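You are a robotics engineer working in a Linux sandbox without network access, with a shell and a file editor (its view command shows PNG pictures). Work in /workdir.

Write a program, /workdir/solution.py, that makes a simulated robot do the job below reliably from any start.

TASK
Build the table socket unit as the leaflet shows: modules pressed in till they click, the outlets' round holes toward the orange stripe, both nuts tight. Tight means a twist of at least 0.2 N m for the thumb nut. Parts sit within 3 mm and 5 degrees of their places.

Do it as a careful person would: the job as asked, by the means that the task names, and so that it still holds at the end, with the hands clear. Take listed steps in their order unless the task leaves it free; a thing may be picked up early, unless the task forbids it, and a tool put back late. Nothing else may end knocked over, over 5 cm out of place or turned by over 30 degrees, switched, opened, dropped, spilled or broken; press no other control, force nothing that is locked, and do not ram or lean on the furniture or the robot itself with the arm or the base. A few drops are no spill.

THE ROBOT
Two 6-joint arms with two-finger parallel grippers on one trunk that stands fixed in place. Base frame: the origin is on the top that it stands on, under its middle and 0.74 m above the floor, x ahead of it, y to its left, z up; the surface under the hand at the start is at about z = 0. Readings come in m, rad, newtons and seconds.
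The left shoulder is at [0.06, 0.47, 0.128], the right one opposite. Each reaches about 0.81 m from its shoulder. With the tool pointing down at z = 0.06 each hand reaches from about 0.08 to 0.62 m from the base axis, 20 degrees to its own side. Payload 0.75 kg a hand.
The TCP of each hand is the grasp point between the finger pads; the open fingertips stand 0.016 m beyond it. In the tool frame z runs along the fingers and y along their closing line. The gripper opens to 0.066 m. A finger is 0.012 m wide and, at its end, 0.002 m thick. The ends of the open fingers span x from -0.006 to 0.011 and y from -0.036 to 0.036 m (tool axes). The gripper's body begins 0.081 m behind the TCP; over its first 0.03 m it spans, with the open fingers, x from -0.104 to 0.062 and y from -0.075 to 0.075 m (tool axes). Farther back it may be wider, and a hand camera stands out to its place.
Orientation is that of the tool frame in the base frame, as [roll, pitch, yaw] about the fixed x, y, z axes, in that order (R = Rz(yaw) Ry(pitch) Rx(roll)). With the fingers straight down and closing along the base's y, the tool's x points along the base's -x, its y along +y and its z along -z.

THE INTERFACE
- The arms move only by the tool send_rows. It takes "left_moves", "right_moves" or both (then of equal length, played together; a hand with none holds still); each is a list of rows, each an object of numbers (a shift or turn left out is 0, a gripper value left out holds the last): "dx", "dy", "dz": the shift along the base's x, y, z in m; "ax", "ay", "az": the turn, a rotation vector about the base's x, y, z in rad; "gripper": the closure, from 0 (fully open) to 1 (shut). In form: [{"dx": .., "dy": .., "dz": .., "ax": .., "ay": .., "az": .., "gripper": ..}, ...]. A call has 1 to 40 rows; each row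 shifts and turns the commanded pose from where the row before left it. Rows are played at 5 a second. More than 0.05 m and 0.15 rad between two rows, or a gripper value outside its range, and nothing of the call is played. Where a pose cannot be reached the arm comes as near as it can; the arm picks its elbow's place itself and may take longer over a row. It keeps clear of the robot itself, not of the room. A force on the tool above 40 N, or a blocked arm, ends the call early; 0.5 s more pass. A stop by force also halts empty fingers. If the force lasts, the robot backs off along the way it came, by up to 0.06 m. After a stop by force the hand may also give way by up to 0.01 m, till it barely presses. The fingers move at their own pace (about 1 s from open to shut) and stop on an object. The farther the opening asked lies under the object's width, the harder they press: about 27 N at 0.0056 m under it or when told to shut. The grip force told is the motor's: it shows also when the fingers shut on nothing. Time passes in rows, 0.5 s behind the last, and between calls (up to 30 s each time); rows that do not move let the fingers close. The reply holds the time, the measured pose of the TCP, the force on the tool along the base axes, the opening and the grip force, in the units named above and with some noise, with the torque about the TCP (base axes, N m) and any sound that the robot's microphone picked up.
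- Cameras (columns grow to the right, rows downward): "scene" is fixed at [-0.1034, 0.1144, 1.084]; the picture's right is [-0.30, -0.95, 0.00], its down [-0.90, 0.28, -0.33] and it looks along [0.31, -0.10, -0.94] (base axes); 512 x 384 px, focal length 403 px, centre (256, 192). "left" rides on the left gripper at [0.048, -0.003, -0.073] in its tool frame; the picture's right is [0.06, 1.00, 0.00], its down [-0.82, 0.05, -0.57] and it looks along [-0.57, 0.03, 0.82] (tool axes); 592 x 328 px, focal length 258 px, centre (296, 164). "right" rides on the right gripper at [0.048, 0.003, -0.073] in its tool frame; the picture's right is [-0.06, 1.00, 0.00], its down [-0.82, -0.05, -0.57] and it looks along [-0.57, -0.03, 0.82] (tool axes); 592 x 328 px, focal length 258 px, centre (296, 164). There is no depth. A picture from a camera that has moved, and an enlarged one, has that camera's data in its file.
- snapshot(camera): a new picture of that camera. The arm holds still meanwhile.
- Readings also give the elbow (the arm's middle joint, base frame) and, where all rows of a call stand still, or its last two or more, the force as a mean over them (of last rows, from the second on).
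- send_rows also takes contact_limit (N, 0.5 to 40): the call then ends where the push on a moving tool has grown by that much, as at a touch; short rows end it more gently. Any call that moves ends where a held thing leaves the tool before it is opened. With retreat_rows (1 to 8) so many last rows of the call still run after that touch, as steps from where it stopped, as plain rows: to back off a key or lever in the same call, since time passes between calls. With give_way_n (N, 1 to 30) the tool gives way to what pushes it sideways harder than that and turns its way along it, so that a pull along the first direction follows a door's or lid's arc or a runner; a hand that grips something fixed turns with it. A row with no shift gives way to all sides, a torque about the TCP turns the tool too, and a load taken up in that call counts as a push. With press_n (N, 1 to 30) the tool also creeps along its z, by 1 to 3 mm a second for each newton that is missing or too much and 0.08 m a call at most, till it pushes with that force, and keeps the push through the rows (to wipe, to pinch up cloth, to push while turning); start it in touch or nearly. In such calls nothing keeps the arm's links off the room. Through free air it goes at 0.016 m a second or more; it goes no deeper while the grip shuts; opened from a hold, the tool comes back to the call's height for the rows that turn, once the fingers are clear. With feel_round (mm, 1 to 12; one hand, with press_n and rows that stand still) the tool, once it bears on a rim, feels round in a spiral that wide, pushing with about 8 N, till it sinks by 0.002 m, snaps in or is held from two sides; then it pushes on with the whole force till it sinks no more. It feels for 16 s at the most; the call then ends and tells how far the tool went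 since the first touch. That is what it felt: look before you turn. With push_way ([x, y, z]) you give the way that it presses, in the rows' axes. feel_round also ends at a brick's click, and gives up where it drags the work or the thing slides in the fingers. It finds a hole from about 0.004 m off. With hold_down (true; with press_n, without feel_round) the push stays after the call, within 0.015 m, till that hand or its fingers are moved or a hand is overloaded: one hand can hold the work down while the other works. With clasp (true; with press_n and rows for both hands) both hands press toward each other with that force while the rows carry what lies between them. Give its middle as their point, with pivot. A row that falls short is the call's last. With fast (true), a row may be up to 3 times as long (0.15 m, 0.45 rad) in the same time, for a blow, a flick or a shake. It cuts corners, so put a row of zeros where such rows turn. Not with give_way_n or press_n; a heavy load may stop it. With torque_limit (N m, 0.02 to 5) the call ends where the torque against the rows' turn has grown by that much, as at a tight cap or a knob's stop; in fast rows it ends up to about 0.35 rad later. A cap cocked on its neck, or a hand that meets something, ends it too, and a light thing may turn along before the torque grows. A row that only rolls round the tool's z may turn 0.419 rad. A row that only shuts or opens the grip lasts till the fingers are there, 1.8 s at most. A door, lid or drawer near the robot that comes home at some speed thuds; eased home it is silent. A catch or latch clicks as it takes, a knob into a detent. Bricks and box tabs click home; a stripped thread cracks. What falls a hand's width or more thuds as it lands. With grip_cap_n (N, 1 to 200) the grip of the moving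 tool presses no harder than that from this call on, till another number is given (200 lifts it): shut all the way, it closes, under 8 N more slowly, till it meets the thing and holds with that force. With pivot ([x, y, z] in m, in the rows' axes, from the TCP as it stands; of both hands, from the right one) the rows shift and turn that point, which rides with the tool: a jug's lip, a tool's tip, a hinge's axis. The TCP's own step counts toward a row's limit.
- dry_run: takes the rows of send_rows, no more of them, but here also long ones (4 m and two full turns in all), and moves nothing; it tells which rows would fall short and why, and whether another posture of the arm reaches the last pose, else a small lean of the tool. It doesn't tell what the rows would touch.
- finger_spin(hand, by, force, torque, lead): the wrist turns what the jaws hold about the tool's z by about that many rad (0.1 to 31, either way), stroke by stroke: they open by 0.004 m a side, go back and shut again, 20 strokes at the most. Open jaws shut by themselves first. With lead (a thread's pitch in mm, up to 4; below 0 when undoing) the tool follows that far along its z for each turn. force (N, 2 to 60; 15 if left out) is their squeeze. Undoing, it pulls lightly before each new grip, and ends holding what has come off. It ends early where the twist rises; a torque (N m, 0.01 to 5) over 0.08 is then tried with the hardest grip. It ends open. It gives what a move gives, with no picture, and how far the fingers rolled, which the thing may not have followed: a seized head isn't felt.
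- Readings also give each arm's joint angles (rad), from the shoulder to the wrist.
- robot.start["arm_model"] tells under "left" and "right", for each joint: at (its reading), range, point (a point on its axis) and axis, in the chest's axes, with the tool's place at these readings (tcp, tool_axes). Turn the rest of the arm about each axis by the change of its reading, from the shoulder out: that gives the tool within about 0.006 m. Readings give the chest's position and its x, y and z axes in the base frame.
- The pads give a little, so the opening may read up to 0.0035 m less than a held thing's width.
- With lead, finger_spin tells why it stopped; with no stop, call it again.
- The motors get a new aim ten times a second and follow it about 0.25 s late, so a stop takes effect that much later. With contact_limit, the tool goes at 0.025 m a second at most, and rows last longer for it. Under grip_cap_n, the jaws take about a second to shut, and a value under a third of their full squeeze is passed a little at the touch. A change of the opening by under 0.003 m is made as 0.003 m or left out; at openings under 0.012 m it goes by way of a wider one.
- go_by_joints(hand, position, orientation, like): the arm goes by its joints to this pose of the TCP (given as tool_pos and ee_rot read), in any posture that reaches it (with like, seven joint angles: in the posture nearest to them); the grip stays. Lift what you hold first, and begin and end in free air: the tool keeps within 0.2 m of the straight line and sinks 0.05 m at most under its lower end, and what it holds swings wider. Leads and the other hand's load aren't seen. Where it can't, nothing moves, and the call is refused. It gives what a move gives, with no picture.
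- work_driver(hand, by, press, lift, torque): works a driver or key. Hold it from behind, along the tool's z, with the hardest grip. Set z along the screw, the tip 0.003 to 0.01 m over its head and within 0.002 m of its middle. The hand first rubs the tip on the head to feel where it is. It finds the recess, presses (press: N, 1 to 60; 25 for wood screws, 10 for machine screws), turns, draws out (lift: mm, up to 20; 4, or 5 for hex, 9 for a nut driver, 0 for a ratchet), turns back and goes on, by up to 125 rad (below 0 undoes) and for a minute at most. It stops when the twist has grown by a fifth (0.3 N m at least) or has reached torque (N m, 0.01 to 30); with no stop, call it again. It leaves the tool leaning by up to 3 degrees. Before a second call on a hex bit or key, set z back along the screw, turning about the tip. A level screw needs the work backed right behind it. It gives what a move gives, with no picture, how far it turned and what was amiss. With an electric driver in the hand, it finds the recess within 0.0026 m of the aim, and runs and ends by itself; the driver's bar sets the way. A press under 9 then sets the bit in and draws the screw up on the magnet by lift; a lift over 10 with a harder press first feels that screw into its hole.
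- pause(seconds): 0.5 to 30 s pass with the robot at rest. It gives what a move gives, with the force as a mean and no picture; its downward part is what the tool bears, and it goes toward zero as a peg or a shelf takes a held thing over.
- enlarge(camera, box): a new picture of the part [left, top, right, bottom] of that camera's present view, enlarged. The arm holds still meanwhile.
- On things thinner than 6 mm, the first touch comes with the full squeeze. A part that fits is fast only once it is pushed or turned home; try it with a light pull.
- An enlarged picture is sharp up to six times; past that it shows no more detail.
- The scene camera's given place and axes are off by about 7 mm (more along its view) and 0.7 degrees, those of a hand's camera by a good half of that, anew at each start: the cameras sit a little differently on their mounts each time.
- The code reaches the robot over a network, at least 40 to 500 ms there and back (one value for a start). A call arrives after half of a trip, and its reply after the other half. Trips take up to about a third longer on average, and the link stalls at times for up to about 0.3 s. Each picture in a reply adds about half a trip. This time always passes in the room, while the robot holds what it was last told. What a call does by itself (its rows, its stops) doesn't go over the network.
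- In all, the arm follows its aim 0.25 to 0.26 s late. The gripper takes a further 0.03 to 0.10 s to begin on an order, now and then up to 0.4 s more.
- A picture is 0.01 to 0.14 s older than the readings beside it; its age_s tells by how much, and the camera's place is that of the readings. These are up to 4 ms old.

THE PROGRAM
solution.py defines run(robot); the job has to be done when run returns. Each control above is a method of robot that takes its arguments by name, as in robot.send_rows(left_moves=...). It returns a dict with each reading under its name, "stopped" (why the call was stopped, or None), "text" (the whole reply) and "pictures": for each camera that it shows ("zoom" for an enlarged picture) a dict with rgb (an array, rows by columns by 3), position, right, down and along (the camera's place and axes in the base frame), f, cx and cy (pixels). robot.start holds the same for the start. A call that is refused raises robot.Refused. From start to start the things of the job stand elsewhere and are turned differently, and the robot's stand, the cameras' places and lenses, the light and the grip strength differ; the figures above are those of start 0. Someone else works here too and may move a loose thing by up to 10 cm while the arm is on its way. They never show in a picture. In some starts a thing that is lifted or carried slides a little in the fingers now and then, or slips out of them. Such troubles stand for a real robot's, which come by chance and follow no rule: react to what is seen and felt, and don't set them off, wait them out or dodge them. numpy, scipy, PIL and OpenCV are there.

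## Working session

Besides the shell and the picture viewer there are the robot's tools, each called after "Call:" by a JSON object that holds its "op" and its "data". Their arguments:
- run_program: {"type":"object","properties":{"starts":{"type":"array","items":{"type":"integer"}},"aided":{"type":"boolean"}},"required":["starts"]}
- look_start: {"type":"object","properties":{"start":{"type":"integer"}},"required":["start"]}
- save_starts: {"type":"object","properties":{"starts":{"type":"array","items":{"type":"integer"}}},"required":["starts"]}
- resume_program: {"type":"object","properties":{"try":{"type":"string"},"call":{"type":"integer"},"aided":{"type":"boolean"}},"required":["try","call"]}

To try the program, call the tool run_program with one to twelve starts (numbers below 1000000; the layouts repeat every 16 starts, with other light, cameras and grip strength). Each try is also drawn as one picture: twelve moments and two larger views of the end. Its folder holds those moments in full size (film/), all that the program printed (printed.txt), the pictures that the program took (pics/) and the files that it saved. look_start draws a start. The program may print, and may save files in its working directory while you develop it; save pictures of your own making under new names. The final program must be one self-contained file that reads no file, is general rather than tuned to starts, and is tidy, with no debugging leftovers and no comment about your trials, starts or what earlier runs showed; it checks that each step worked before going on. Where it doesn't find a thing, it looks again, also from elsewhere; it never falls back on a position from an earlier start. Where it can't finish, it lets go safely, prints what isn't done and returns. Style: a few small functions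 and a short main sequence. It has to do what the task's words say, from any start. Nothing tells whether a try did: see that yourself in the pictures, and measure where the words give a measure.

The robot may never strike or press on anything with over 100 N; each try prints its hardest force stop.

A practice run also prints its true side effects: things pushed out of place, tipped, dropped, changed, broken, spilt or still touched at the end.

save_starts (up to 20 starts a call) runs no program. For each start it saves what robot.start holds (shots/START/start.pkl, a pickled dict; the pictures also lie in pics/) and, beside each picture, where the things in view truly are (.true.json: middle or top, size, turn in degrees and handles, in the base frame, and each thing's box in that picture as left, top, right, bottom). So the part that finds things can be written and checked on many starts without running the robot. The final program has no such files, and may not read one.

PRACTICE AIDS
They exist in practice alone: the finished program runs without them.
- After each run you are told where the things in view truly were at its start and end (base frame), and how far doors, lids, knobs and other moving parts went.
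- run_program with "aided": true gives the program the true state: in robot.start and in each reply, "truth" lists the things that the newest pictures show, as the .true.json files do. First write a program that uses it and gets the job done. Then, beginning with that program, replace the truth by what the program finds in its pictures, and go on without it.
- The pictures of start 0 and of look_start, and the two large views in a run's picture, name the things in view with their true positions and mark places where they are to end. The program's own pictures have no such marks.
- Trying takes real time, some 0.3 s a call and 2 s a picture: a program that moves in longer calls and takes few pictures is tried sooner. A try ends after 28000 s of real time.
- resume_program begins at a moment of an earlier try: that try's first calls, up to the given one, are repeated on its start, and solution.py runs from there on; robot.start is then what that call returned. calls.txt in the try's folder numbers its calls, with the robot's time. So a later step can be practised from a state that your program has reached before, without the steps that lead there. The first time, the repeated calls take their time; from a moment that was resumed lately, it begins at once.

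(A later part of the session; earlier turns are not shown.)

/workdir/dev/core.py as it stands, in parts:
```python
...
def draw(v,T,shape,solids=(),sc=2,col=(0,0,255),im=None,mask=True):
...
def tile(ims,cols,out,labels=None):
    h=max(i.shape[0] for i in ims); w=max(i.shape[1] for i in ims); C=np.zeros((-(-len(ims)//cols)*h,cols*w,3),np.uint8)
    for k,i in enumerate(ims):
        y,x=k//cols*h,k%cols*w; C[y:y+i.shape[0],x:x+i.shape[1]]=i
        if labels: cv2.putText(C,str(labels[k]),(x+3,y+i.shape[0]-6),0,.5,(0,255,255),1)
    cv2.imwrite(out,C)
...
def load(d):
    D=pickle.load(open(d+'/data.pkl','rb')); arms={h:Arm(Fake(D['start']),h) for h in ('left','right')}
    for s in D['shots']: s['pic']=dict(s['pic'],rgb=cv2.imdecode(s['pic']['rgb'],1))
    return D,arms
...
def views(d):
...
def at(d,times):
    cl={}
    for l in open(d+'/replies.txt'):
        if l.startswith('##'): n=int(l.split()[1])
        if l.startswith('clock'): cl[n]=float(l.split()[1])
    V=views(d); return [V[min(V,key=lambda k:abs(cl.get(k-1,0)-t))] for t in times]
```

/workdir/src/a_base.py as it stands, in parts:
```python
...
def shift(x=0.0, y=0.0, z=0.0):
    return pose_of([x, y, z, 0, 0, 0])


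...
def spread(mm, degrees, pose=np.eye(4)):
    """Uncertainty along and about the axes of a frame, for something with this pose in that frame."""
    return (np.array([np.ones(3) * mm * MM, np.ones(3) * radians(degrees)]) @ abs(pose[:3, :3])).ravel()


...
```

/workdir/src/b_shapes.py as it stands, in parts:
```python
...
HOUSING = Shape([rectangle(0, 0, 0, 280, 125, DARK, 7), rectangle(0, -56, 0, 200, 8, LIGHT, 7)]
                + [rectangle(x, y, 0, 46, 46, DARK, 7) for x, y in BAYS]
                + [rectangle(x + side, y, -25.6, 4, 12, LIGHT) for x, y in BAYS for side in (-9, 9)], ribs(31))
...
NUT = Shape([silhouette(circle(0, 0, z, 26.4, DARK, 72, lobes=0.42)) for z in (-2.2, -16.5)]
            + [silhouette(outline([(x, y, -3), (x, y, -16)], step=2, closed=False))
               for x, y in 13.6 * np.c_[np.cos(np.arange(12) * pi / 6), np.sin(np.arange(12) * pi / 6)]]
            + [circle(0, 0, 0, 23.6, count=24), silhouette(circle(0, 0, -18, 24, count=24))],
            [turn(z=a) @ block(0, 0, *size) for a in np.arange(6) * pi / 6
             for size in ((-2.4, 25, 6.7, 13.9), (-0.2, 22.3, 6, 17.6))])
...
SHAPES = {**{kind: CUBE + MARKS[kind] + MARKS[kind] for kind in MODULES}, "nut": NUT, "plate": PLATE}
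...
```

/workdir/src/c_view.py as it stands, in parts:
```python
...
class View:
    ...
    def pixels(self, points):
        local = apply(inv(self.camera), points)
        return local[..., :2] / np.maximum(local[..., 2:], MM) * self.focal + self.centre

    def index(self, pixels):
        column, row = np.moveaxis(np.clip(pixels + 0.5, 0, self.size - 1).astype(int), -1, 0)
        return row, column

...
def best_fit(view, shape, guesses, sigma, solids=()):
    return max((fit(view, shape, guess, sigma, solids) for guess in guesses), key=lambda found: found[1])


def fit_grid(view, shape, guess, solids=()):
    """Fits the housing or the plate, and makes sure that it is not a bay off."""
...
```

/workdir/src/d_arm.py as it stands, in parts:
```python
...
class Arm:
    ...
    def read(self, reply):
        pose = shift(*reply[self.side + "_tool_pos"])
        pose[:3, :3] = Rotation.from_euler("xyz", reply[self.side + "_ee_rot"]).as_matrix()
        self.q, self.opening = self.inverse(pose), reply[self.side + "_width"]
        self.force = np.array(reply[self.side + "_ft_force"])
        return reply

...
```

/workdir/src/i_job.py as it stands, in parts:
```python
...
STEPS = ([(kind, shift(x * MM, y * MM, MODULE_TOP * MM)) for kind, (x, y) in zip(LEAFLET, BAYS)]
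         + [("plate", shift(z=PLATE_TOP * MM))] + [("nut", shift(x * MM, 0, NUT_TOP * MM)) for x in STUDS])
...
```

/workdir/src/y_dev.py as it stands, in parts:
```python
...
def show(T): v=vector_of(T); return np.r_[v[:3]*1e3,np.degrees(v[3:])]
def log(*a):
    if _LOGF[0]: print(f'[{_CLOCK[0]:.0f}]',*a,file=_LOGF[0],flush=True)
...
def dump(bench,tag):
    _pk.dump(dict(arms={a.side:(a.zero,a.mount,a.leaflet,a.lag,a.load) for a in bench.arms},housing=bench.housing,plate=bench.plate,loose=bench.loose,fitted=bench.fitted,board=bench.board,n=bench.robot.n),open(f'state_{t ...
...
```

```bash
cd /workdir; cat src/i_job.py src/y_dev.py src/z_main.py; cat dev/build.sh dev/core.py dev/tv.py dev/lg.sh dev/mk_chaos.sh dev/mk_resume.sh dev/chaos.py dev/sub.py
```

```text
# ---------------------------------------------------------------- building the unit

# In mm over a part's place: where it is measured on its way down, the rest of that way, and where it counts as in.
DESCENT = {**dict.fromkeys(MODULES, ((60, 38), (29, 20), 14)),
           "plate": ((48, 32, 24), (19, 12, 4, -1), 4), "nut": ((48, 23), (15, 11, 7), 12)}
STEPS = ([(kind, shift(x * MM, y * MM, MODULE_TOP * MM)) for kind, (x, y) in zip(LEAFLET, BAYS)]
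         + [("plate", shift(z=PLATE_TOP * MM))] + [("nut", shift(x * MM, 0, NUT_TOP * MM)) for x in STUDS])
ATTEMPTS = 10
TIGHT, FIRM = 0.23, 0.29        # N m at the wrist: what is asked for with the joint's friction, and what is aimed at


def is_in(kind, offset):
    """Whether a part with this offset from its place is in its bay or on its studs."""
    angle = tilt_of(offset) / 1.5 if kind == "nut" else norm(vector_of(offset)[3:])
    return (norm(offset[:2, 3]) < 3 * MM and offset[2, 3] < DESCENT[kind][2] * MM
            and angle < (0.04 if kind == "plate" else 0.13))


def load_offset(bench, arm, place):
    """Measures the load and the housing in one picture; None if the housing is not where it was."""
    view = check_load(arm)
    kind, held = arm.load
    if bench.housing_in(view, SHAPES[kind].at(view.tool @ held).solids):
        log("   at", show(inv(bench.housing @ place) @ view.tool @ held))
        return inv(bench.housing @ place) @ view.tool @ held


def lower(bench, arm, place):
    """Brings the load down into its place; tells whether it went in."""
    def over(height):
        return bench.housing @ place @ shift(z=height * MM) @ inv(arm.load[1])

    kind = arm.load[0]
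    looks, rest, _ = DESCENT[kind]
    bench.move(arm, over(looks[0]))
    for height in (*looks[1:], rest[0]):
        if load_offset(bench, arm, place) is None:
            bench.find_housing(arm)
            return False
        if placing_cost(bench, arm, kind, place, inv(arm.load[1])) > 3:
            raise Trouble(f"the {kind} has to be taken anew")
        arm.line(over(height), speed=0.03)
    for height in rest[1:]:
        arm.line(over(height), speed=0.03)
    if kind != "plate":
        arm.feel_in(-bench.housing[:3, 2], *((6, 3) if kind == "nut" else (9, 4)))
    offset = load_offset(bench, arm, place)
    return offset is not None and is_in(kind, offset)


def bring_in(bench, kind, place):
    """Gets a part into its place, by way of the board if it has to be turned or regrasped; gives the arm."""
    for _ in range(8):
        pose = bench.find_plate() if kind == "plate" else bench.find(kind, bench.housing @ place)
        if kind == "nut" and distance(pose, bench.housing @ place) < 0.03 and inspect(bench, kind, place):
            raise Trouble("the nut is on its stud already")
        arm, grasp, margin, direct = plan_grasp(bench, kind, pose, place)
        log(arm.side, show(inv(DOWN) @ grasp), margin, direct, show(pose))
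        take(bench, arm, kind, pose, grasp, margin)
        for _ in range(3 * direct):
            same = min(places_for(kind, place), key=lambda p: placing_cost(bench, arm, kind, p, inv(arm.load[1])))
            if lower(bench, arm, same):
                return arm
        set_down(bench, arm, (bench.housing @ place)[:3, 3])
    raise Trouble(f"the {kind} does not go in")


def withdraw(bench, arm, margin):
    """Lets go and lifts the hand off the unit."""
    arm.let_go(margin)
    arm.line(shift(*bench.housing[:3, 2] * 0.032) @ arm.pose, speed=0.05)
    arm.grip(FULL_OPENING)


def inspect(bench, kind, place):
    """Looks at a place from close by. If its part is in, gives the arm, its grasp and the height over the seat."""
    def cost(option):
        arm, (grasp, _, _) = option
        way = abs(arm.inverse(bench.housing @ place @ grasp) - arm.q).max()
        return placing_cost(bench, arm, kind, place, grasp) + 0.08 * way + RANDOM.random() * bench.doubt

    for _ in range(3):
        target = bench.housing @ place
        arm, (grasp, _, _) = min(product(bench.arms, grasps(kind, target)), key=cost)
        view = bench.view_from(arm, target @ shift(z=0.039) @ grasp)
        if bench.housing_in(view, SHAPES[kind].at(target).solids):
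            target, sigma = bench.housing @ place, spread([1, 1, 3], [1.5, 1.5, 10 if kind == "nut" else 1.5])
            pose, score = best_fit(view, SHAPES[kind], [target @ shift(z=z) for z in (0, 0, 0.004, 0.008)], sigma,
                                   bench.unit.at(bench.housing).solids)
            offset = inv(target) @ pose
            log("   seat", show(offset), round(score, 2))
            return (arm, grasp, offset[2, 3]) if score > FAIR + 0.08 and is_in(kind, offset) else None
        bench.find_housing(arm)
    raise Trouble("the housing is not to be made out from close by")


def confirm(bench, kind, place):
    seen = inspect(bench, kind, place)
    if not seen:
        raise Trouble(f"the {kind} does not sit in its place")
    return seen


def press_home(bench, kind, place):
    """Presses a module with the shut fingertips till it clicks."""
    arm, _, height = confirm(bench, kind, place)
    for force in (21, 26, 31):
        top = bench.housing @ place
        goal = shift(*(top - arm.pose @ FINGERTIPS)[:3, 3]) @ arm.pose
        arm.grip(0)
        arm.line(shift(*top[:3, 2] * 0.016) @ goal, speed=0.05)
        clicked = "snap" in arm.push(goal, -force * top[:3, 2])
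        arm.line(shift(*top[:3, 2] * 0.03) @ goal)
        arm.grip(FULL_OPENING)
        arm, _, height = confirm(bench, kind, place)
        if clicked and height < 4.5 * MM:
            return
    if height > 3 * MM:
        raise Trouble(f"the {kind} did not click")


def tighten(bench, kind, place):
    """Spins a nut down its stud till it is on the plate and bears the twist."""
    for _ in range(8):
        arm, grasp, height = confirm(bench, kind, place)
        tool = bench.housing @ place @ shift(z=max(0, height)) @ grasp
        arm.grip(WIDTH[kind] + 0.008)
        arm.line(tool @ shift(z=-0.02))
        arm.line(tool, speed=0.04)
        tight = height < 2.5 * MM and arm.twist(FIRM) > TIGHT
        if not tight:
            arm.spin(np.clip(2 * pi * height / (THREAD_PITCH * MM), 0, 22) + 9, FIRM)
        withdraw(bench, arm, 0.008)
        if tight:
            return confirm(bench, kind, place)
    raise Trouble("the nut does not come tight")


def install(bench, kind, place):
    """Builds in one part. After a mishap it may be in its place already."""
    if not (bench.doubt and inspect(bench, kind, place)):
        arm = bring_in(bench, kind, place)
        if kind == "nut":
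            arm.spin(20, FIRM)
        withdraw(bench, arm, 0.0045 if kind in MODULES else 0.01)
    {"plate": confirm, "nut": tighten}.get(kind, press_home)(bench, kind, place)
    bench.note_built_in(kind, place)
import pickle as _pk
np.set_printoptions(precision=2,suppress=True,linewidth=200)
_LOGF=[None]; _CLOCK=[0]; _VIEWS=[]
def show(T): v=vector_of(T); return np.r_[v[:3]*1e3,np.degrees(v[3:])]
def log(*a):
    if _LOGF[0]: print(f'[{_CLOCK[0]:.0f}]',*a,file=_LOGF[0],flush=True)
class Spy:
    def __init__(s,robot):
        s._r=robot; s.start=robot.start; s.Refused=robot.Refused; _LOGF[0]=open('log.txt','w'); s.n=0; s.calls=open('replies.txt','w'); s.truth={}
    def __getattr__(s,name):
        def f(**kw):
            r=getattr(s._r,name)(**kw); s.n+=1; _CLOCK[0]=r.get('clock',_CLOCK[0]); s.last=r
            print('##',s.n,name,{k:(len(v) if 'moves' in k else v) for k,v in kw.items()},file=s.calls)
            print(r['text'],file=s.calls,flush=True)
            extra=[l for l in r['text'].split('\n') if l and not l.startswith(('left_','right_','clock','chest','left joints','right joints'))]
            if name not in('snapshot','enlarge') and extra: log('  #',s.n,name,' | '.join(extra)[:400])
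            return r
        return f
_look=Arm.look
def _spy_look(self,at_fingers=False):
    v=_look(self,at_fingers)
    if _LOGF[0]:
        _VIEWS.append(dict(n=self.robot.n,side=self.side,camera=v.camera,tool=v.tool,opening=self.opening,q=self.q,f=v.focal,png=cv2.imencode('.png',v.rgb)[1]))
        with open('views.pkl','ab') as f: _pk.dump(_VIEWS.pop(),f)
    return v
Arm.look=_spy_look

def dump(bench,tag):
    _pk.dump(dict(arms={a.side:(a.zero,a.mount,a.leaflet,a.lag,a.load) for a in bench.arms},housing=bench.housing,plate=bench.plate,loose=bench.loose,fitted=bench.fitted,board=bench.board,n=bench.robot.n),open(f'state_{tag}.pkl','wb'))
def restore(robot,path):
    S=_pk.load(open(path,'rb')); now=robot.start; robot.start=_pk.load(open('/workdir/shots/1/start.pkl','rb')); bench=Bench(robot)
    reply=robot.pause(seconds=.5)
    for a in bench.arms: a.zero,a.mount,a.leaflet,a.lag,a.load=S['arms'][a.side]; a.read(reply)
    if 'board' not in S: S['board']=np.r_[S['arms']['left'][2]-[.163,0],S['board_top']]
    for k in ('housing','plate','loose','fitted','board'): setattr(bench,k,S[k])
    return bench


def stand_clear(bench):
    for arm in bench.arms:
        arm.swing(arm.overlook(*PARKED))


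def persist(bench, step, *arguments):
    """Takes a step, with empty hands, till it works out; tells whether it did."""
    for attempt in range(ATTEMPTS):
        bench.doubt = 0.08 * attempt
        log("=====", arguments[0] if arguments else step.__name__, attempt)
        try:
            clear_hands(bench)
            step(bench, *arguments)
            return True
        except (Trouble, bench.robot.Refused) as trouble:
            log("TROUBLE", trouble)
            print(f"Mishap: {trouble}")
    return False


def run(robot):
    robot = Spy(robot)  # dev
    bench = Bench(robot)
    if persist(bench, Bench.get_bearings):
        for kind, place in STEPS:
            dump(bench, len(bench.fitted))  # dev
            if not persist(bench, install, kind, place):
                break
    if len(bench.fitted) == len(STEPS):  # dev
        kind, place = STEPS[-2]; bench.fitted.pop(-2); persist(bench, tighten, kind, place); bench.fitted.append((kind, place))  # dev
    persist(bench, stand_clear)
    undone = [kind for kind, _ in STEPS[len(bench.fitted):]]
    print(f"Not built in: {', '.join(undone)}." if undone else "The socket unit is built.")
#!/bin/bash
# usage: build.sh [experiment file]
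cd /workdir; cat src/[a-y]_*.py ${1:-src/z_main.py} > solution.py; python -m py_compile solution.py
import glob,os,pickle,sys
for f in sorted(glob.glob('/workdir/src/[a-y]_*.py')): exec(compile(open(f).read(),f,'exec'))
class Fake:
    def __init__(s,start): s.start=start
def draw(v,T,shape,solids=(),sc=2,col=(0,0,255),im=None,mask=True):
    if im is None:
        rgb=v.rgb.copy()
        im=cv2.resize(rgb,None,fx=sc,fy=sc,interpolation=cv2.INTER_CUBIC)[...,::-1].copy()
        if mask:
            cs,_=cv2.findContours(cv2.resize(v.free,None,fx=sc,fy=sc,interpolation=0),cv2.RETR_LIST,cv2.CHAIN_APPROX_SIMPLE); cv2.drawContours(im,cs,-1,(255,0,255),1)
    if shape is not None:
        e=v.visible(T,shape,solids)
        if len(e):
            px,n,ok=v.match(T,e,2); u=v.project(T,e)[0]; ok&=norm(px-u,axis=1)<1
            for p,o in zip(u,ok): cv2.circle(im,tuple(np.round((p+.5)*sc-.5).astype(int).tolist()),1,(0,255,0) if o else col,-1)
    return im
def tile(ims,cols,out,labels=None):
    h=max(i.shape[0] for i in ims); w=max(i.shape[1] for i in ims); C=np.zeros((-(-len(ims)//cols)*h,cols*w,3),np.uint8)
    for k,i in enumerate(ims):
        y,x=k//cols*h,k%cols*w; C[y:y+i.shape[0],x:x+i.shape[1]]=i
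        if labels: cv2.putText(C,str(labels[k]),(x+3,y+i.shape[0]-6),0,.5,(0,255,255),1)
    cv2.imwrite(out,C)
np.set_printoptions(precision=2,suppress=True,linewidth=170)

def load(d):
    D=pickle.load(open(d+'/data.pkl','rb')); arms={h:Arm(Fake(D['start']),h) for h in ('left','right')}
    for s in D['shots']: s['pic']=dict(s['pic'],rgb=cv2.imdecode(s['pic']['rgb'],1))
    return D,arms
def view(arms,s,mask=True):
    a=arms[s['side']]; a.q=s['q']; a.opening=s['opening']
    return View(s['pic'],a.pose@a.mount,a.pose,a.opening if mask else None)
def prep(d,verbose=False):
    D,arms=load(d); sight=[]; H=None
    for h in arms:
        S=[s for s in D['shots'] if s['side']==h]
        a=arms[h]; r=[]
        for s in S[:2]:
            v=view(arms,s,False); T,sc=best_fit(v,fingertips(a.opening),[a.pose]*3,spread(3,.3)); r.append((sc,inv(T)@v.camera))
        a.rough_mount=a.mount=max(r,key=lambda x:x[0])[1]
        v=view(arms,S[3]); n=0
        for g in ([] if H is None else [H])+list(scan(v,HOUSING,.047)):
            T,sc=fit_grid(v,HOUSING,g); n+=1
            if sc>.7: break
        log=[n,round(sc,2)]
        sight.append((a,a.q,inv(v.camera)@T)); H=calibrate(sight,T)
        for s in S[4:9]:
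            v=view(arms,s); T,sc=fit_grid(v,HOUSING,H); log.append((round(norm(show(inv(H)@T)[:3])),round(sc,2)))
            sight.append((a,a.q,inv(v.camera)@T)); H=calibrate(sight,H)
        if verbose: print('  ',h,str(log).replace('np.float64',''))
    return D,arms,H
def cal(d):
    if not os.path.exists(d+'/cal2.pkl'):
        D,arms,H=prep(d); pickle.dump(({h:(a.zero,a.mount) for h,a in arms.items()},H),open(d+'/cal2.pkl','wb'))
    D,arms=load(d); c,H=pickle.load(open(d+'/cal2.pkl','rb'))
    for h,a in arms.items(): a.zero,a.mount=c[h]
    return D,arms,H
def views(d):
    out={}
    with open(d+'/views.pkl','rb') as f:
        while True:
            try: s=pickle.load(f)
            except EOFError: break
            v=View(dict(rgb=cv2.imdecode(s['png'],1),f=s['f'],cx=s.get('c',(296,164))[0],cy=s.get('c',(296,164))[1]),s['camera'],s['tool'],s['opening']); v.s=s; out[s['n']]=v
    return out

def at(d,times):
    cl={}
    for l in open(d+'/replies.txt'):
        if l.startswith('##'): n=int(l.split()[1])
        if l.startswith('clock'): cl[n]=float(l.split()[1])
    V=views(d); return [V[min(V,key=lambda k:abs(cl.get(k-1,0)-t))] for t in times]
exec(open('/workdir/dev/core.py').read())
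V=views(sys.argv[1]); ns=[int(a) for a in sys.argv[2:]] or list(V)[-4:]
ns=[list(V)[n] if n<0 else n for n in ns]
tile([draw(V[n],None,None,sc=1,mask=False) for n in ns],2,'/tmp/a.png',ns)
#!/bin/bash
# compact log: lg.sh run_dir
sed -E 's/; the commanded pose[^|]*//; s/the [a-z]* tool went since the first touch/went/; s/stops so far: [0-9]+, the hardest at [0-9]+ N( \| )?//; s/ \((left|right) hand\)//; s/it sank and bears again, or is held from two sides/SANK/; s/the force on the tool changed by as much as was asked/TOUCH/; s/the force on the tool passed its limit at ([0-9]+) N \(the readings are from after the stop\)/LIMIT \1/; s/stopped in row/row/; s/ +/ /g' $1/log.txt | grep -vE '# [0-9]+ send_rows ?$'
#!/bin/bash
# mk_chaos.sh 'CHAOS=dict(mod=..,plate=..,nut=..); MAXDROPS=dict(...)'
cd /workdir; cat src/z_main.py dev/chaos.py > /tmp/e_chaos.py; echo "$1" >> /tmp/e_chaos.py; bash dev/build.sh /tmp/e_chaos.py
#!/bin/bash
# mk_resume.sh run_dir state_tag last_step(excl) 'extra python' ['module level python']
cd /workdir
sed -n '1,/^def run/p' src/z_main.py > /tmp/e_resume.py
cat >> /tmp/e_resume.py <<F
    robot = Spy(robot)
    bench = restore(robot, '/workdir/$1/state_$2.pkl')
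    $4
    for kind, place in STEPS[len(bench.fitted):$3]:
        dump(bench, len(bench.fitted))
        if not persist(bench, install, kind, place): print('FAILED', kind); break
    persist(bench, stand_clear)
F
[ -n "$5" ] && { cat dev/chaos.py >> /tmp/e_resume.py; echo "$5" >> /tmp/e_resume.py; }
bash dev/build.sh /tmp/e_resume.py
python -c "import pickle;print('call',pickle.load(open('$1/state_$2.pkl','rb'))['n'])"

ATTEMPTS = 6
_RNG=np.random.default_rng(); _swing=Arm.swing; _send=Arm.send; _DROPS={}
def _chaos_swing(self,goal):
    self._drop=False
    if self.load and sys._getframe(2).f_code.co_name=='lower':
        kind=self.load[0]; key=kind if kind in('nut','plate') else 'mod'
        if _RNG.random()<CHAOS[key] and _DROPS.get(key,0)<MAXDROPS[key]: self._drop=True; _DROPS[key]=_DROPS.get(key,0)+1
    _swing(self,goal)
def _chaos_send(self,rows,**o):
    if getattr(self,'_drop',False):
        self._drop=False; k=int(_RNG.integers(2,max(3,len(rows)-1))); rows=[dict(r) for r in rows[:k+1]]
        rows[k-1]['gripper']=float(np.clip(1-(self.opening+.016)/FULL_OPENING,0,1))
        _send(self,rows); log('DROP',self.load[0],k,show(self.pose)); raise Trouble('injected')
    return _send(self,rows,**o)
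import sys
Arm.swing=_chaos_swing; Arm.send=_chaos_send
def sub(p,*pairs):
    p='/workdir/src/'+p
    s=open(p).read()
    for a,b in pairs:
        if isinstance(a,tuple):
            i=s.index(a[0]); j=s.index(a[1],i) if a[1] else len(s); s=s[:i]+b+s[j:]
        else:
            assert s.count(a)==1,(p,a,s.count(a)); s=s.replace(a,b)
    open(p,'w').write(s)
```

```bash
cd /workdir; bash dev/lg.sh runs/029_start48 | awk '/===== nut/{f=1} f' | cut -c1-200 | head -120
```

```text
[1012] ===== nut 0
[1022] part nut [ 130.85 258.24 18.62 35.99 -7.34 -158.06] 0.77 True True 0.25
[1022] plan nut 0.53
[1022] left [ 0. -0. -4. -0. 0. -60.] 0.014 True [ 130.85 258.24 18.62 35.99 -7.34 -158.06]
[1028] pregrasp [-0.43 0.85 -0. 0.87 0.64 -0.37] 0.74
[1037] held [-0.06 -0.01 -0.13 -0.96 -0.13 0.33] 0.76 0.026
[1041] held [ 0.61 1.18 -2.05 2.24 -1.03 -0.5 ] 0.68 0.026
[1041] H [ 0.04 -1.06 -0.08 0.15 -0.21 0.05] 0.78
[1041] at [ 2.83 0.08 40.92 1.46 -0.82 -0.18]
[1045] held [ 0.2 0.05 -0.24 0.8 0.46 0.25] 0.66 0.026
[1045] H [ 0.73 -0.02 -0.39 0.06 -0.11 -0.12] 0.82
[1045] at [-1.62 -0.05 24.35 0.55 0.57 0.1 ]
[1061] # 432 send_rows went: [0.0007, -0.0011, -0.0021] | row 2: SANK
[1061] held [ 0.14 0.1 0.24 3.64 -1.15 -4.53] 0.69 0.0258
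[1061] H [ 0.04 0.11 0.32 -0.33 0.2 0.08] 0.83
[1061] at [ 0.34 0.88 5.42 3.82 -1.61 -4.97]
[1127] # 434 finger_spin fingers rolled: 17.977 | strokes: 7
[1137] H [-0.82 0.11 0.15 -0.28 -0.02 -0.11] 0.77
[1137] seat [ 0.15 -0.4 4.43 -2.73 -4.89 11.27] 0.65
[1208] # 443 finger_spin fingers rolled: 17.453 | strokes: 7
[1217] H [ 0.26 0.08 -0.25 -0.26 -0.08 0.02] 0.76
[1217] seat [ 0.22 -0.57 0.53 -2.17 -5.12 8.28] 0.62
[1231] twist [ 0. -0.01 0. -0.01 0.01]
[1257] # 457 finger_spin fingers rolled: 2.705 | strokes: 4 | stopped: the twist at the wrist rose to the torque asked for
[1264] H [ 0.31 -0.06 0.13 0.66 -0.02 0.07] 0.8
[1264] seat [ 0.46 -0.2 1.03 -0.63 -3.15 2. ] 0.44
[1264] TROUBLE the nut does not sit in its place
[1264] ===== nut 1
[1267] H [ 0.12 0.06 -0.06 -0. -0.01 0.05] 0.79
[1267] seat [-0.71 -0.32 5.43 0.28 -2.64 3.72] 0.42
[1277] part nut [ 442.7 -274.59 25.59 2.18 1.42 -165.72] 0.78 True True 0.25
[1277] plan nut 2.03
[1277] right [-1.33 -0.77 -3.89 -2.09 7.82 29.95] 0.014 False [ 442.7 -274.59 25.59 2.18 1.42 -165.72]
[1286] pregrasp [-0.25 0.34 1.57 -4.86 -5.08 -0.93] 0.71
[1295] held [-1.79 0.59 0.63 4.07 2.48 0.83] 0.73 0.0262
[1295] rest 0.36
[1295] set down [ 367.7 -208.66 31.4 0. 180. 0. ] [ 364.81 -209.05 27.7 1.18 -4.32 30.97]
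[1316] part nut [ 366.84 -209.98 25.46 1.74 0.99 -178.66] 0.77 True True 0.25
[1316] plan nut 2.0
[1316] right [ -0. 0. -4. 0. 0. 150.] 0.014 False [ 366.84 -209.98 25.46 1.74 0.99 -178.66]
[1322] pregrasp [0.46 0.28 1.57 0.47 0.8 0.03] 0.81
[1330] held [-0.17 -0.04 -0.31 -0.36 -0.74 0.16] 0.75 0.026
[1330] rest 0.34
[1330] set down [ 365.32 -208.75 31.22 0. 180. 0. ] [ 365.48 -208.8 26.9 0.85 -0.73 150.15]
[1345] part nut [ 364.95 -210.66 25.6 -1.59 -1.48 179.93] 0.76 True True 0.25
[1345] plan nut 2.01
[1345] right [ -0. -0. -4. -0. -0. -120.] 0.014 False [ 364.95 -210.66 25.6 -1.59 -1.48 179.93]
[1353] pregrasp [-0.17 -0.38 1.03 2.69 -0.68 -0.31] 0.81
[1362] held [ 0.07 -0.18 0.09 -0.9 -0.54 0.54] 0.72 0.026
[1362] rest 0.34
[1362] set down [ 365.77 -208.73 30.87 0. 180. 0. ] [ 365.58 -208.69 26.96 -1.11 0.61 -119.46]
[1378] part nut [ 365.31 -209.18 25.72 2.01 1.94 -179.27] 0.74 True True 0.25
[1378] plan nut 2.0
[1378] right [-0. 0. -4. 0. 0. 90.] 0.014 False [ 365.31 -209.18 25.72 2.01 1.94 -179.27]
[1385] pregrasp [ 0.01 -0.26 0.6 -0.79 0.1 -0.49] 0.79
[1393] held [-0.04 -0.14 0.36 1.04 -0.69 0.15] 0.68 0.026
[1393] rest 0.34
[1393] set down [ 365.44 -208.77 30.64 0. 180. 0. ] [ 365.57 -208.81 27. 1.36 0.27 90.15]
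[1410] part nut [ 364.91 -210.03 26.19 3. 1.2 -149.23] 0.75 True True 0.25
[1410] plan nut 2.0
[1410] right [ 0. -0. -4. -0. 0. -60.] 0.014 False [ 364.91 -210.03 26.19 3. 1.2 -149.23]
[1420] pregrasp [-0.2 -0.12 -0.02 1.24 -3.45 0.06] 0.77
[1429] held [-0.32 -0.44 -1.02 -0.24 0.12 -0.17] 0.74 0.026
[1429] rest 0.34
[1429] set down [ 365.99 -208.75 31.8 0. 180. 0. ] [ 365.45 -208.7 26.77 -0.15 0.23 -60.17]
[1446] part nut [ 364.28 -207.26 25.51 -1.86 -2.23 179.63] 0.75 True True 0.25
[1446] plan nut 2.0
[1446] right [-0. 0. -4. 0. 0. 90.] 0.014 False [ 364.28 -207.26 25.51 -1.86 -2.23 179.63]
[1453] pregrasp [ 0.27 -0.19 0.69 -0.51 0.15 -0.26] 0.78
[1462] held [-0.08 0.67 1.39 0.99 -0.63 -0.19] 0.7 0.026
[1462] rest 0.34
[1462] set down [ 366.24 -208.72 29.6 0. 180. 0. ] [ 365.57 -208.8 26.99 1.28 0.29 89.81]
[1480] part nut [ 366.45 -209.9 25.48 -1.87 -1.64 179.89] 0.76 True True 0.25
[1480] plan nut 2.0
[1480] right [ -0. -0. -4. -0. -0. -120.] 0.014 False [ 366.45 -209.9 25.48 -1.87 -1.64 179.89]
[1488] pregrasp [-0.04 -0.25 1.29 2.6 -0.6 0.05] 0.79
[1497] held [ 0.05 -0.05 0.76 0.01 0.11 0.22] 0.72 0.026
[1497] rest 0.34
[1497] set down [ 365.47 -208.7 29.98 0. 180. 0. ] [ 365.4 -208.71 26.74 0.12 0.05 -119.78]
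[1514] part nut [ 366.48 -208.47 25.88 1.64 1.52 -179.2 ] 0.76 True True 0.25
[1514] plan nut 2.0
[1514] right [ -0. -0. -4. -0. -0. -180.] 0.014 False [ 366.48 -208.47 25.88 1.64 1.52 -179.2 ]
[1521] pregrasp [ 0.32 -0.1 1.01 1.47 0.58 -0.74] 0.81
[1530] held [-0.3 -0. 0.43 0.01 0.32 0.35] 0.74 0.026
[1530] rest 0.34
[1530] set down [ 365.06 -208.7 30.36 0. 180. 0. ] [ 365.36 -208.7 26.79 0.5 -0.01 -179.65]
[1540] TROUBLE the nut does not go in
[1540] ===== nut 2
[1553] H [-0.17 -0.25 -0.11 -0.79 -0.02 -0.13] 0.74
[1553] seat [-0.79 -0.23 3.98 -1.63 -5.29 1.24] 0.65
[1558] H [0.1 0.49 0.06 0.72 0.06 0.11] 0.81
[1558] seat [-0.12 -0.3 4.51 -0.48 -1.86 3. ] 0.47
[1558] TROUBLE the nut does not sit in its place
[1558] ===== nut 3
[1562] H [-0.14 -0.12 -0.32 0.17 -0.01 -0.02] 0.79
[1562] seat [-0.31 -0.69 4.59 1.16 -2.32 3.45] 0.43
[1572] part nut [ 365.56 -208.95 25.83 2.75 3. -179.25] 0.75 True True 0.25
[1572] plan nut 2.04
[1572] right [ 0.77 -1.33 -3.89 -8.38 4.84 119.77] 0.014 False [ 365.56 -208.95 25.83 2.75 3. -179.25]
[1578] pregrasp [-0.16 -0.06 0.85 0.44 -0.64 -0.13] 0.74
[1587] held [ 0.09 0.06 -0.11 -0.04 0.18 0.87] 0.71 0.026
[1587] rest 0.34
[1587] set down [ 367.02 -208.72 30.75 -0. -172. -0. ] [ 365.39 -208.68 26.75 -0.21 0.07 120.87]
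[1603] part nut [ 365.01 -208.46 25.87 3.27 1.54 -150.02] 0.76 True True 0.25
[1603] plan nut 2.03
[1603] right [ 1.33 -0.77 -3.89 -10.47 2.8 149.68] 0.014 False [ 365.01 -208.46 25.87 3.27 1.54 -150.02]
[1610] pregrasp [-0.36 0.12 0.75 -0.2 -0.8 0.44] 0.75
[1618] held [-0.73 -0.37 0.95 0.13 -0.65 0.41] 0.62 0.026
[1618] rest 0.34
[1618] set down [ 366.22 -208.69 29.81 -0. -172. -0. ] [ 365.51 -208.73 26.87 0.9 -0.06 150.41]
[1634] part nut [ 364.67 -209.3 25.84 -2.13 -1.68 179.29] 0.74 True True 0.25
[1634] plan nut 2.02
[1634] right [ -0. 1.53 -3.89 6.28 6.28 -89.84] 0.014 False [ 364.67 -209.3 25.84 -2.13 -1.68 179.29]
[1644] pregrasp [-0.24 -0.56 1.08 3.22 -1.65 0.17] 0.71
[1652] held [-0.07 -0.36 0.24 -1.1 -0.14 -0.12] 0.73 0.026
[1652] rest 0.34
[1652] set down [ 367.47 -208.74 30.62 -0. -172. -0. ] [ 365.58 -208.68 26.97 -0.97 0.76 -90.11]
[1670] part nut [ 366.08 -208.79 25.64 -2.09 -1.78 179.55] 0.75 True True 0.25
[1670] plan nut 2.0
[1670] right [ -0. -0. -4. -0. -0. -180.] 0.014 False [ 366.08 -208.79 25.64 -2.09 -1.78 179.55]
```

```bash
cd /workdir; for s in 34 42 46 49 55; do echo "--- $s"; bash dev/lg.sh runs/029_start$s | grep -E "twist|=====|seat" | tail -14 | cut -c1-180; done
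```

```text
--- 34
[1310] seat [-0.72 -0.03 1.37 0.07 -1.03 16.72] 0.69
[1310] ===== nut 0
[1449] seat [-0.01 0.01 4.2 0.76 1.03 10.14] 0.74
[1529] seat [ -0.03 -0. 0.66 0.47 1.36 -12.97] 0.75
[1541] twist [0. 0.03 0.02 0.03 0.04]
[1568] # 609 finger_spin fingers rolled: 3.979 | strokes: 4 | stopped: the twist at the wrist rose to the torque asked for
[1575] seat [-0.03 -0.02 0.15 0.48 1.04 -2.22] 0.79
[1586] twist [0. 0.13 0.23 0.42 0.33]
[1591] seat [ 0.08 -0.07 0.4 0.37 1.24 -2.69] 0.79
[1591] ===== nut 0
[1602] seat [ -0.37 0.04 0.93 0.1 -0.99 -13.42] 0.72
[1613] twist [0. 0.15 0.31 0.43]
[1618] seat [ -0.22 0. 0.78 0.45 -0.88 -13.62] 0.69
[1618] ===== stand_clear 0
--- 42
[1076] seat [ 0.19 -0.44 -0.44 -0.53 -0.22 14.73] 0.72
[1076] ===== nut 0
[1214] seat [-0.13 0.09 4.32 0.38 1.21 3.42] 0.73
[1302] seat [-0.08 -0.09 1.03 0.52 1.27 -8.37] 0.75
[1315] twist [ 0. -0.01 0.02 -0. -0.03]
[1361] # 468 finger_spin fingers rolled: 7.453 | strokes: 5 | stopped: the twist at the wrist rose to the torque asked for
[1369] seat [ -0.03 -0.02 0.03 0.23 1.41 -10.16] 0.78
[1384] twist [0. 0.14 0.22 0.39 0.28 0.4 0.37]
[1390] seat [ 0.01 -0.01 0.1 0.28 1.28 -11.67] 0.77
[1390] ===== nut 0
[1402] seat [-0.3 -0.26 0.4 0.08 -1.81 14.93] 0.7
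[1416] twist [0. 0.17 0.25 0.28 0.35 0.35]
[1422] seat [ 0.21 -0.29 -0.1 0.12 -0.81 14.02] 0.72
[1422] ===== stand_clear 0
--- 46
[1202] seat [ 1.22 -2.7 -11.77 1.23 -1.25 -4.52] 0.25
[1211] seat [-0.39 -5.25 2.46 0.33 0.09 9.67] 0.27
[1328] seat [ 0.05 0.09 4.59 0.92 -0.44 -3.08] 0.73
[1417] seat [ 0.26 0.24 1.83 -0.01 0.38 1.39] 0.77
[1429] twist [ 0. -0. 0.04 0.01 0.03]
[1467] # 559 finger_spin fingers rolled: 7.034 | strokes: 4 | stopped: the twist at the wrist rose to the torque asked for
[1476] seat [ 0.62 0.29 1.01 -0.88 0.82 -10.6 ] 0.73
[1488] twist [0. 0.18 0.28 0.51 0.45]
[1492] seat [ 0.8 0.33 1.26 -0.09 0.62 17.2 ] 0.76
[1492] ===== nut 0
[1504] seat [ 0.06 -0.37 -0.25 0.33 -1.72 -13.88] 0.71
[1516] twist [0. 0.15 0.33 0.37]
[1520] seat [ 0.11 -0.36 -0.35 0.04 -1.61 -13.79] 0.72
[1520] ===== stand_clear 0
--- 49
[1386] seat [ -0.37 0.25 0.94 0.18 -1.32 -12.59] 0.73
[1386] ===== nut 0
[1519] seat [ -0.12 -0.01 4.11 0.4 1.33 -14.86] 0.74
[1597] seat [-0.11 -0.05 0.63 0.89 1.14 -3.05] 0.77
[1609] twist [0. 0.05 0.03 0.02 0.06]
[1637] # 651 finger_spin fingers rolled: 5.061 | strokes: 4 | stopped: the twist at the wrist rose to the torque asked for
[1646] seat [ -0.11 -0.08 -0.18 0.45 1.32 -10.46] 0.77
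[1657] twist [0. 0.14 0.28 0.31 0.33]
[1662] seat [ -0.16 -0.01 -0.15 0.41 1.21 -11.27] 0.78
[1662] ===== nut 0
[1674] seat [ -0.41 0.31 0.83 -0.09 -1.05 -12.54] 0.75
[1685] twist [0. 0.14 0.28 0.39 0.43]
[1690] seat [-0.6 0.25 1.11 -0.39 -1.53 16.39] 0.75
[1690] ===== stand_clear 0
--- 55
[1681] seat [-0.24 0.08 0.53 -0.17 -1.17 12.93] 0.73
[1681] ===== nut 0
[1813] seat [ 0.17 -0.03 4.15 1.27 2.2 2.91] 0.72
[1890] seat [0.16 0.02 1.09 1.48 1.9 6.52] 0.69
[1903] twist [0. 0.04 0.03 0.01 0.04]
[1977] # 698 finger_spin fingers rolled: 7.034 | strokes: 6 | stopped: the twist at the wrist rose to the torque asked for
[1982] seat [ 0.33 -0.05 0.18 0.74 1.54 -14.16] 0.74
[1995] twist [0. 0.1 0.28 0.35 0.38]
[2000] seat [ 0.31 -0.08 0.07 0.86 1.61 -15.11] 0.75
[2000] ===== nut 0
[2010] seat [-0.38 0.04 0.5 0.16 -1.52 13.67] 0.76
[2023] twist [0. 0.16 0.21 0.29 0.32]
[2028] seat [-0.27 0.03 0.74 0.09 -1.14 13.06] 0.7
[2028] ===== stand_clear 0
```

```bash
cd /workdir; cat > /tmp/v.py <<'E'
exec(open('/workdir/dev/core.py').read())
Vs=at('runs/029_start48',[1137,1217,1264,1267,1553,1558])
ims=[draw(v,None,None,sc=2,mask=False)[150:600,300:900] for v in Vs]
tile(ims,3,'/tmp/a.png',[v.s['n'] for v in Vs])
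E
python /tmp/v.py
```

```text
(no output)
```

View /tmp/a.png

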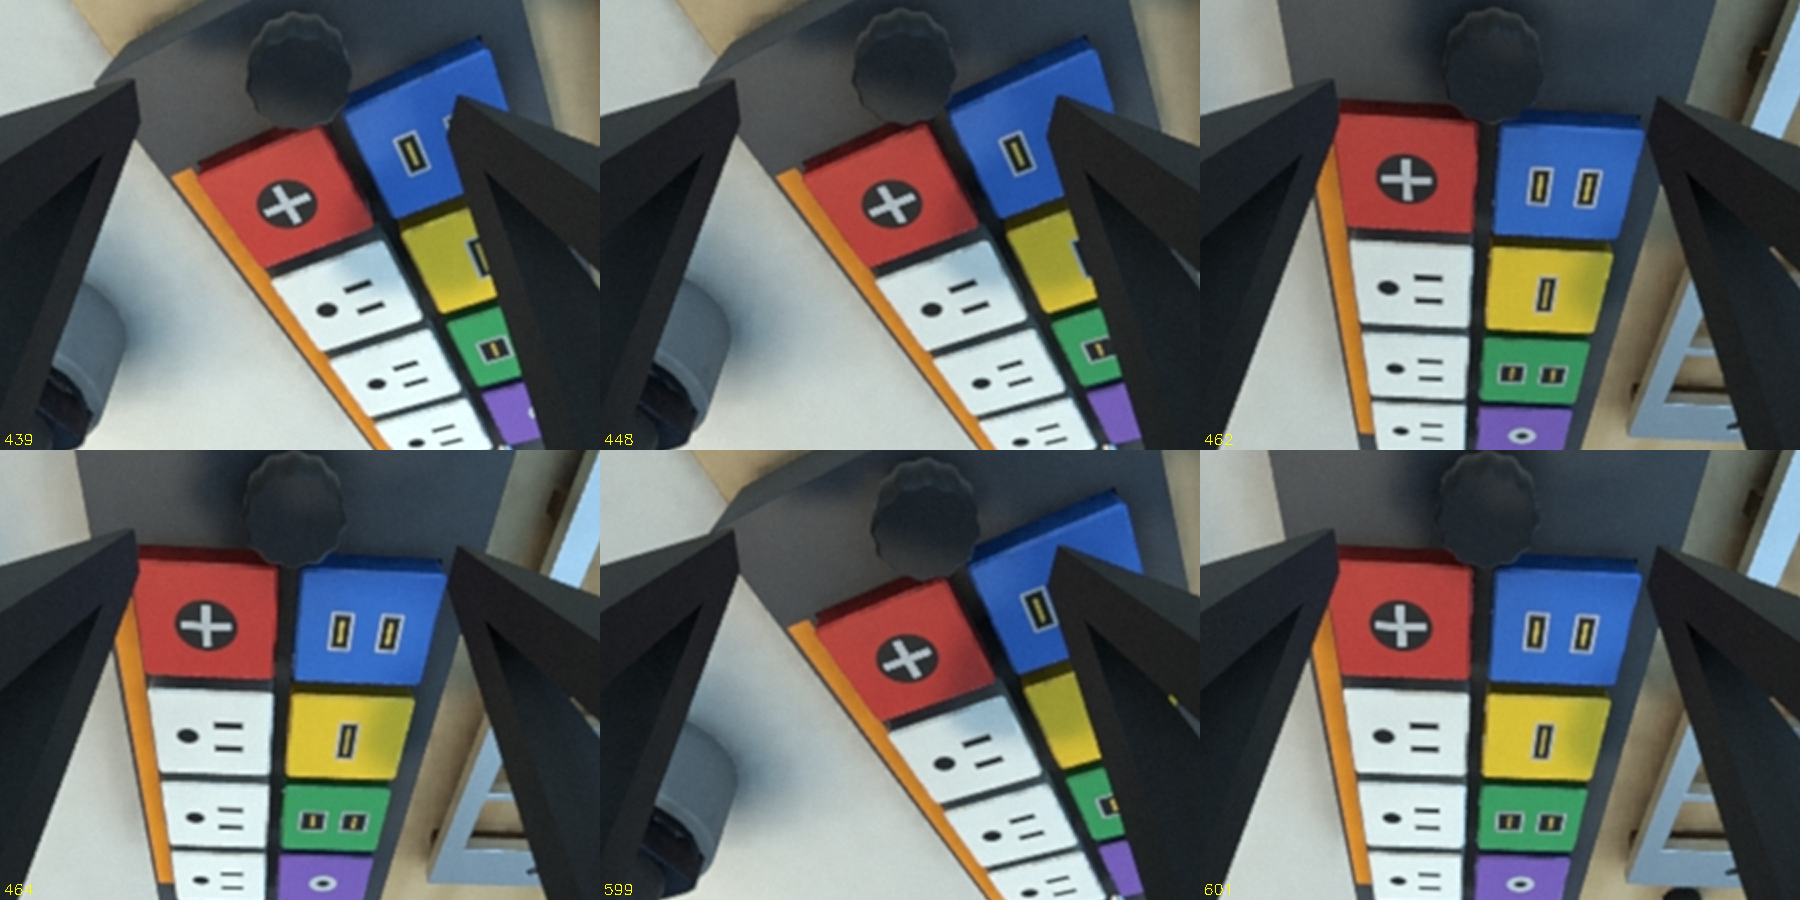

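```bash
cd /workdir; cat > /tmp/v.py <<'E'
exec(open('/workdir/dev/core.py').read())
exec(open('/workdir/src/z_main.py').read())
S=pickle.load(open('runs/029_start48/state_9.pkl','rb'))
Vs=at('runs/029_start48',[1137,1217,1264,1267,1553,1558])
unit=sum((SHAPES[k].at(p) for k,p in S['fitted']),HOUSING)
H=S['housing']; place=STEPS[9][1]; ims=[]
for v in Vs:
    H,sc=fit_grid(v,unit,H,NUT.at(H@place).solids)
    T=H@place; sigma=spread([1,1,3],[1.5,1.5,10])
    P,s=best_fit(v,NUT,[T@shift(z=z) for z in (0,0,.004,.008)],sigma,unit.at(H).solids)
    print(round(sc,2),show(inv(T)@P),round(s,2))
    im=draw(v,P,NUT,unit.at(H).solids,sc=5,mask=False); c=((v.pixels(P[None,:3,3])[0])*5).astype(int)
    g=cv2.LUT(im,np.uint8(np.clip(np.arange(256)*2.2,0,255)))
    ims.append(g[c[1]-200:c[1]+200,c[0]-250:c[0]+250])
tile(ims,3,'/tmp/a.png',[v.s['n'] for v in Vs])
E
python /tmp/v.py
```

```text
0.77 [ 0.15 -0.42  4.44 -2.68 -4.86 11.31] 0.67
0.76 [ 0.24 -0.61  0.49 -2.12 -5.15  8.18] 0.62
0.81 [ 0.45 -0.1   1.21 -0.91 -2.96  3.25] 0.46
0.79 [-0.83 -0.41  5.17  0.77 -3.58  4.36] 0.46
0.74 [-0.74 -0.2   3.95 -1.78 -5.09  1.43] 0.62
0.81 [ 0.11 -0.22  4.32 -0.59 -1.46  3.43] 0.47
```

View /tmp/a.png

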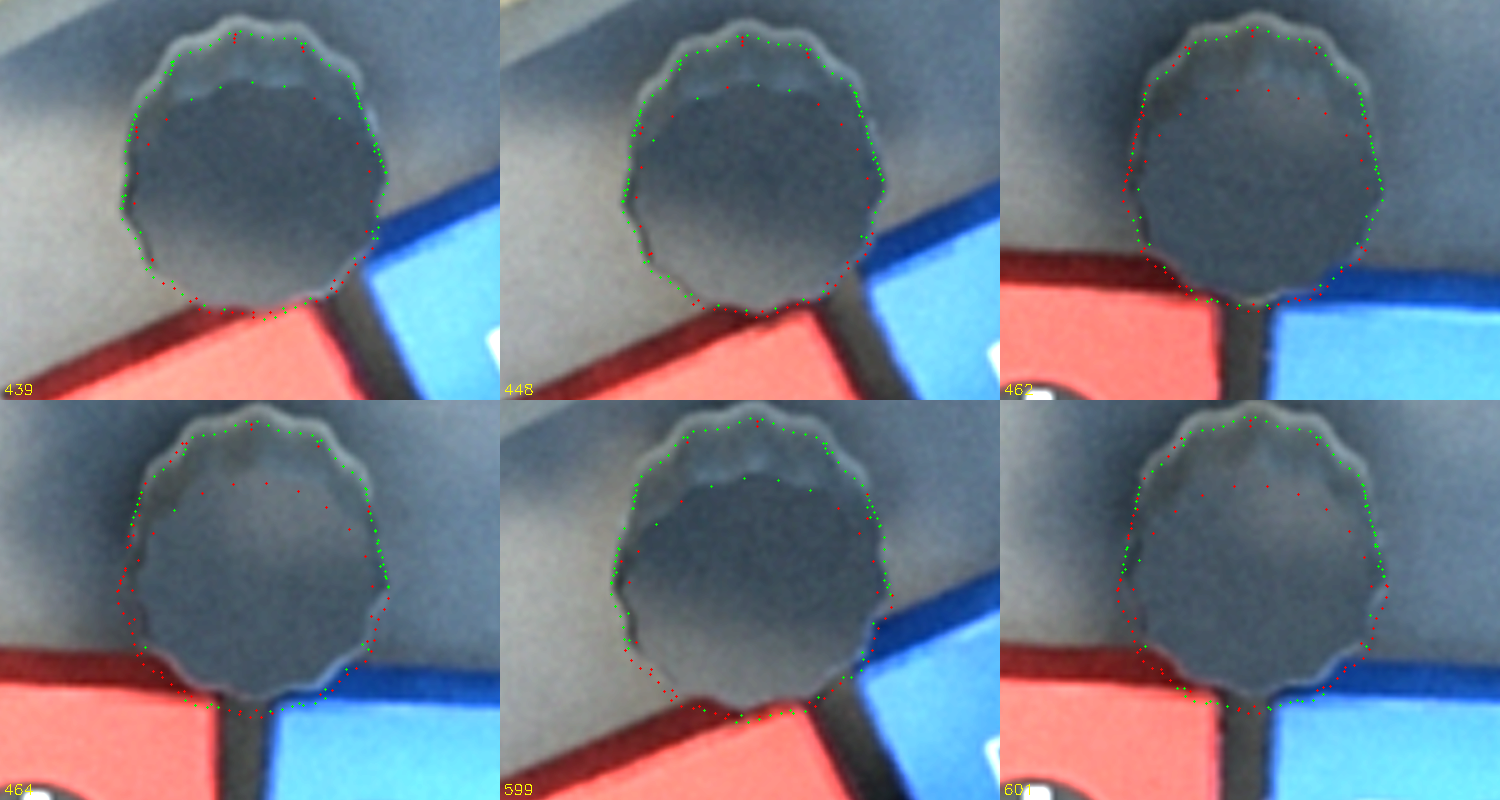

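```bash
cd /workdir; cat > dev/t34.py <<'E'
# collect seated-nut views
exec(open('/workdir/dev/core.py').read())
import re
out=[]
for d in sorted(glob.glob('runs/028_start*')+glob.glob('runs/029_start*')):
    if not os.path.exists(d+'/state_9.pkl'): continue
    cl={}
    for l in open(d+'/replies.txt'):
        if l.startswith('##'): n=int(l.split()[1])
        if l.startswith('clock'): cl[n]=float(l.split()[1])
    raw={}
    with open(d+'/views.pkl','rb') as f:
        while True:
            try: s=pickle.load(f); raw[s['n']]=s
            except EOFError: break
    S={k:pickle.load(open(d+f'/state_{k}.pkl','rb')) for k in (9,10) if os.path.exists(d+f'/state_{k}.pkl')}
    innut=False; lines=open(d+'/log.txt').read().split('\n')
    for l in lines:
        if '===== nut' in l: innut=True
        if innut and ' seat ' in l:
            t=float(l[1:l.index(']')]); n=min(raw,key=lambda k:abs(cl.get(k-1,0)-t))
            k=10 if 10 in S and n>S[10]['n'] else 9
            out.append(dict(d=d,t=t,s=raw[n],k=k,H=S[k]['housing'],fitted=S[k]['fitted'],line=l))
print(len(out)); pickle.dump(out,open('/tmp/seats.pkl','wb'))
for o in out: print(o['d'][5:],o['k'],o['line'][-52:]) if float(o['line'].split()[-1])<.64 else 0
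E
python dev/t34.py
```

```text
177
029_start34 9 ]    seat [ 1.    0.21  3.2  -0.41  1.36  1.34] 0.13
029_start43 10 ]    seat [-1.16  3.8   2.32  2.8   2.69  3.06] 0.21
029_start43 10 ]    seat [-1.24  4.75  1.75  2.62  1.98 -9.03] 0.18
029_start43 10 ]    seat [ 0.85 -3.29  6.84 -4.29  1.39 -7.56] 0.17
029_start43 10 ]    seat [ 0.4  -2.1  16.75 -2.33  1.25 -0.29] 0.14
029_start43 10 ]    seat [-9.02 -1.51 -8.99  0.23  1.59  1.98] 0.31
029_start44 10 ]    seat [ 2.87 -6.66 -0.12 -0.1  -0.01 -8.22] 0.29
029_start44 10 ]    seat [ 0.53  0.17  7.59  0.89  0.15 -2.21] 0.15
029_start44 10 ]    seat [-0.46 -0.28  3.79  0.16  1.44 -1.74] 0.16
029_start44 10 ]    seat [-2.15  0.29  2.1   2.25  0.93 -5.19] 0.22
029_start44 10 ]    seat [-0.58  1.55  3.63  1.83  3.8   9.52] 0.18
029_start46 10 ]    seat [ 1.99 -5.23  2.85 -2.99 -1.6   4.99] 0.23
029_start46 10 ]    seat [-1.11 -4.99  0.44 -3.19  2.33 17.17] 0.24
029_start46 10 eat [  1.22  -2.7  -11.77   1.23  -1.25  -4.52] 0.25
029_start46 10 ]    seat [-0.39 -5.25  2.46  0.33  0.09  9.67] 0.27
029_start48 9 ]    seat [ 0.22 -0.57  0.53 -2.17 -5.12  8.28] 0.62
029_start48 9 ]    seat [ 0.46 -0.2   1.03 -0.63 -3.15  2.  ] 0.44
029_start48 9 ]    seat [-0.71 -0.32  5.43  0.28 -2.64  3.72] 0.42
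029_start48 9 ]    seat [-0.12 -0.3   4.51 -0.48 -1.86  3.  ] 0.47
029_start48 9 ]    seat [-0.31 -0.69  4.59  1.16 -2.32  3.45] 0.43
029_start48 9 ]    seat [-0.87 -0.59  4.15  0.58 -4.55  3.35] 0.42
029_start48 9 ]    seat [ 0.31 -0.1   1.84  0.49 -3.    8.26] 0.47
029_start49 9 ]    seat [ 1.29 -0.9   3.46  0.93  0.53  0.99] 0.18
029_start49 9 ]    seat [-4.71 -7.32 12.6  -0.32  0.82 11.65] 0.47
029_start55 9 0]    seat [-3.62 -4.1  -6.41  0.56  2.36  7.33] 0.5
029_start55 9 ]    seat [ 1.28  4.29 -9.46  1.33  0.03  1.75] 0.44
029_start55 9 ]    seat [-3.11 -1.18 -9.73 -0.34  3.88 -1.87] 0.32
```

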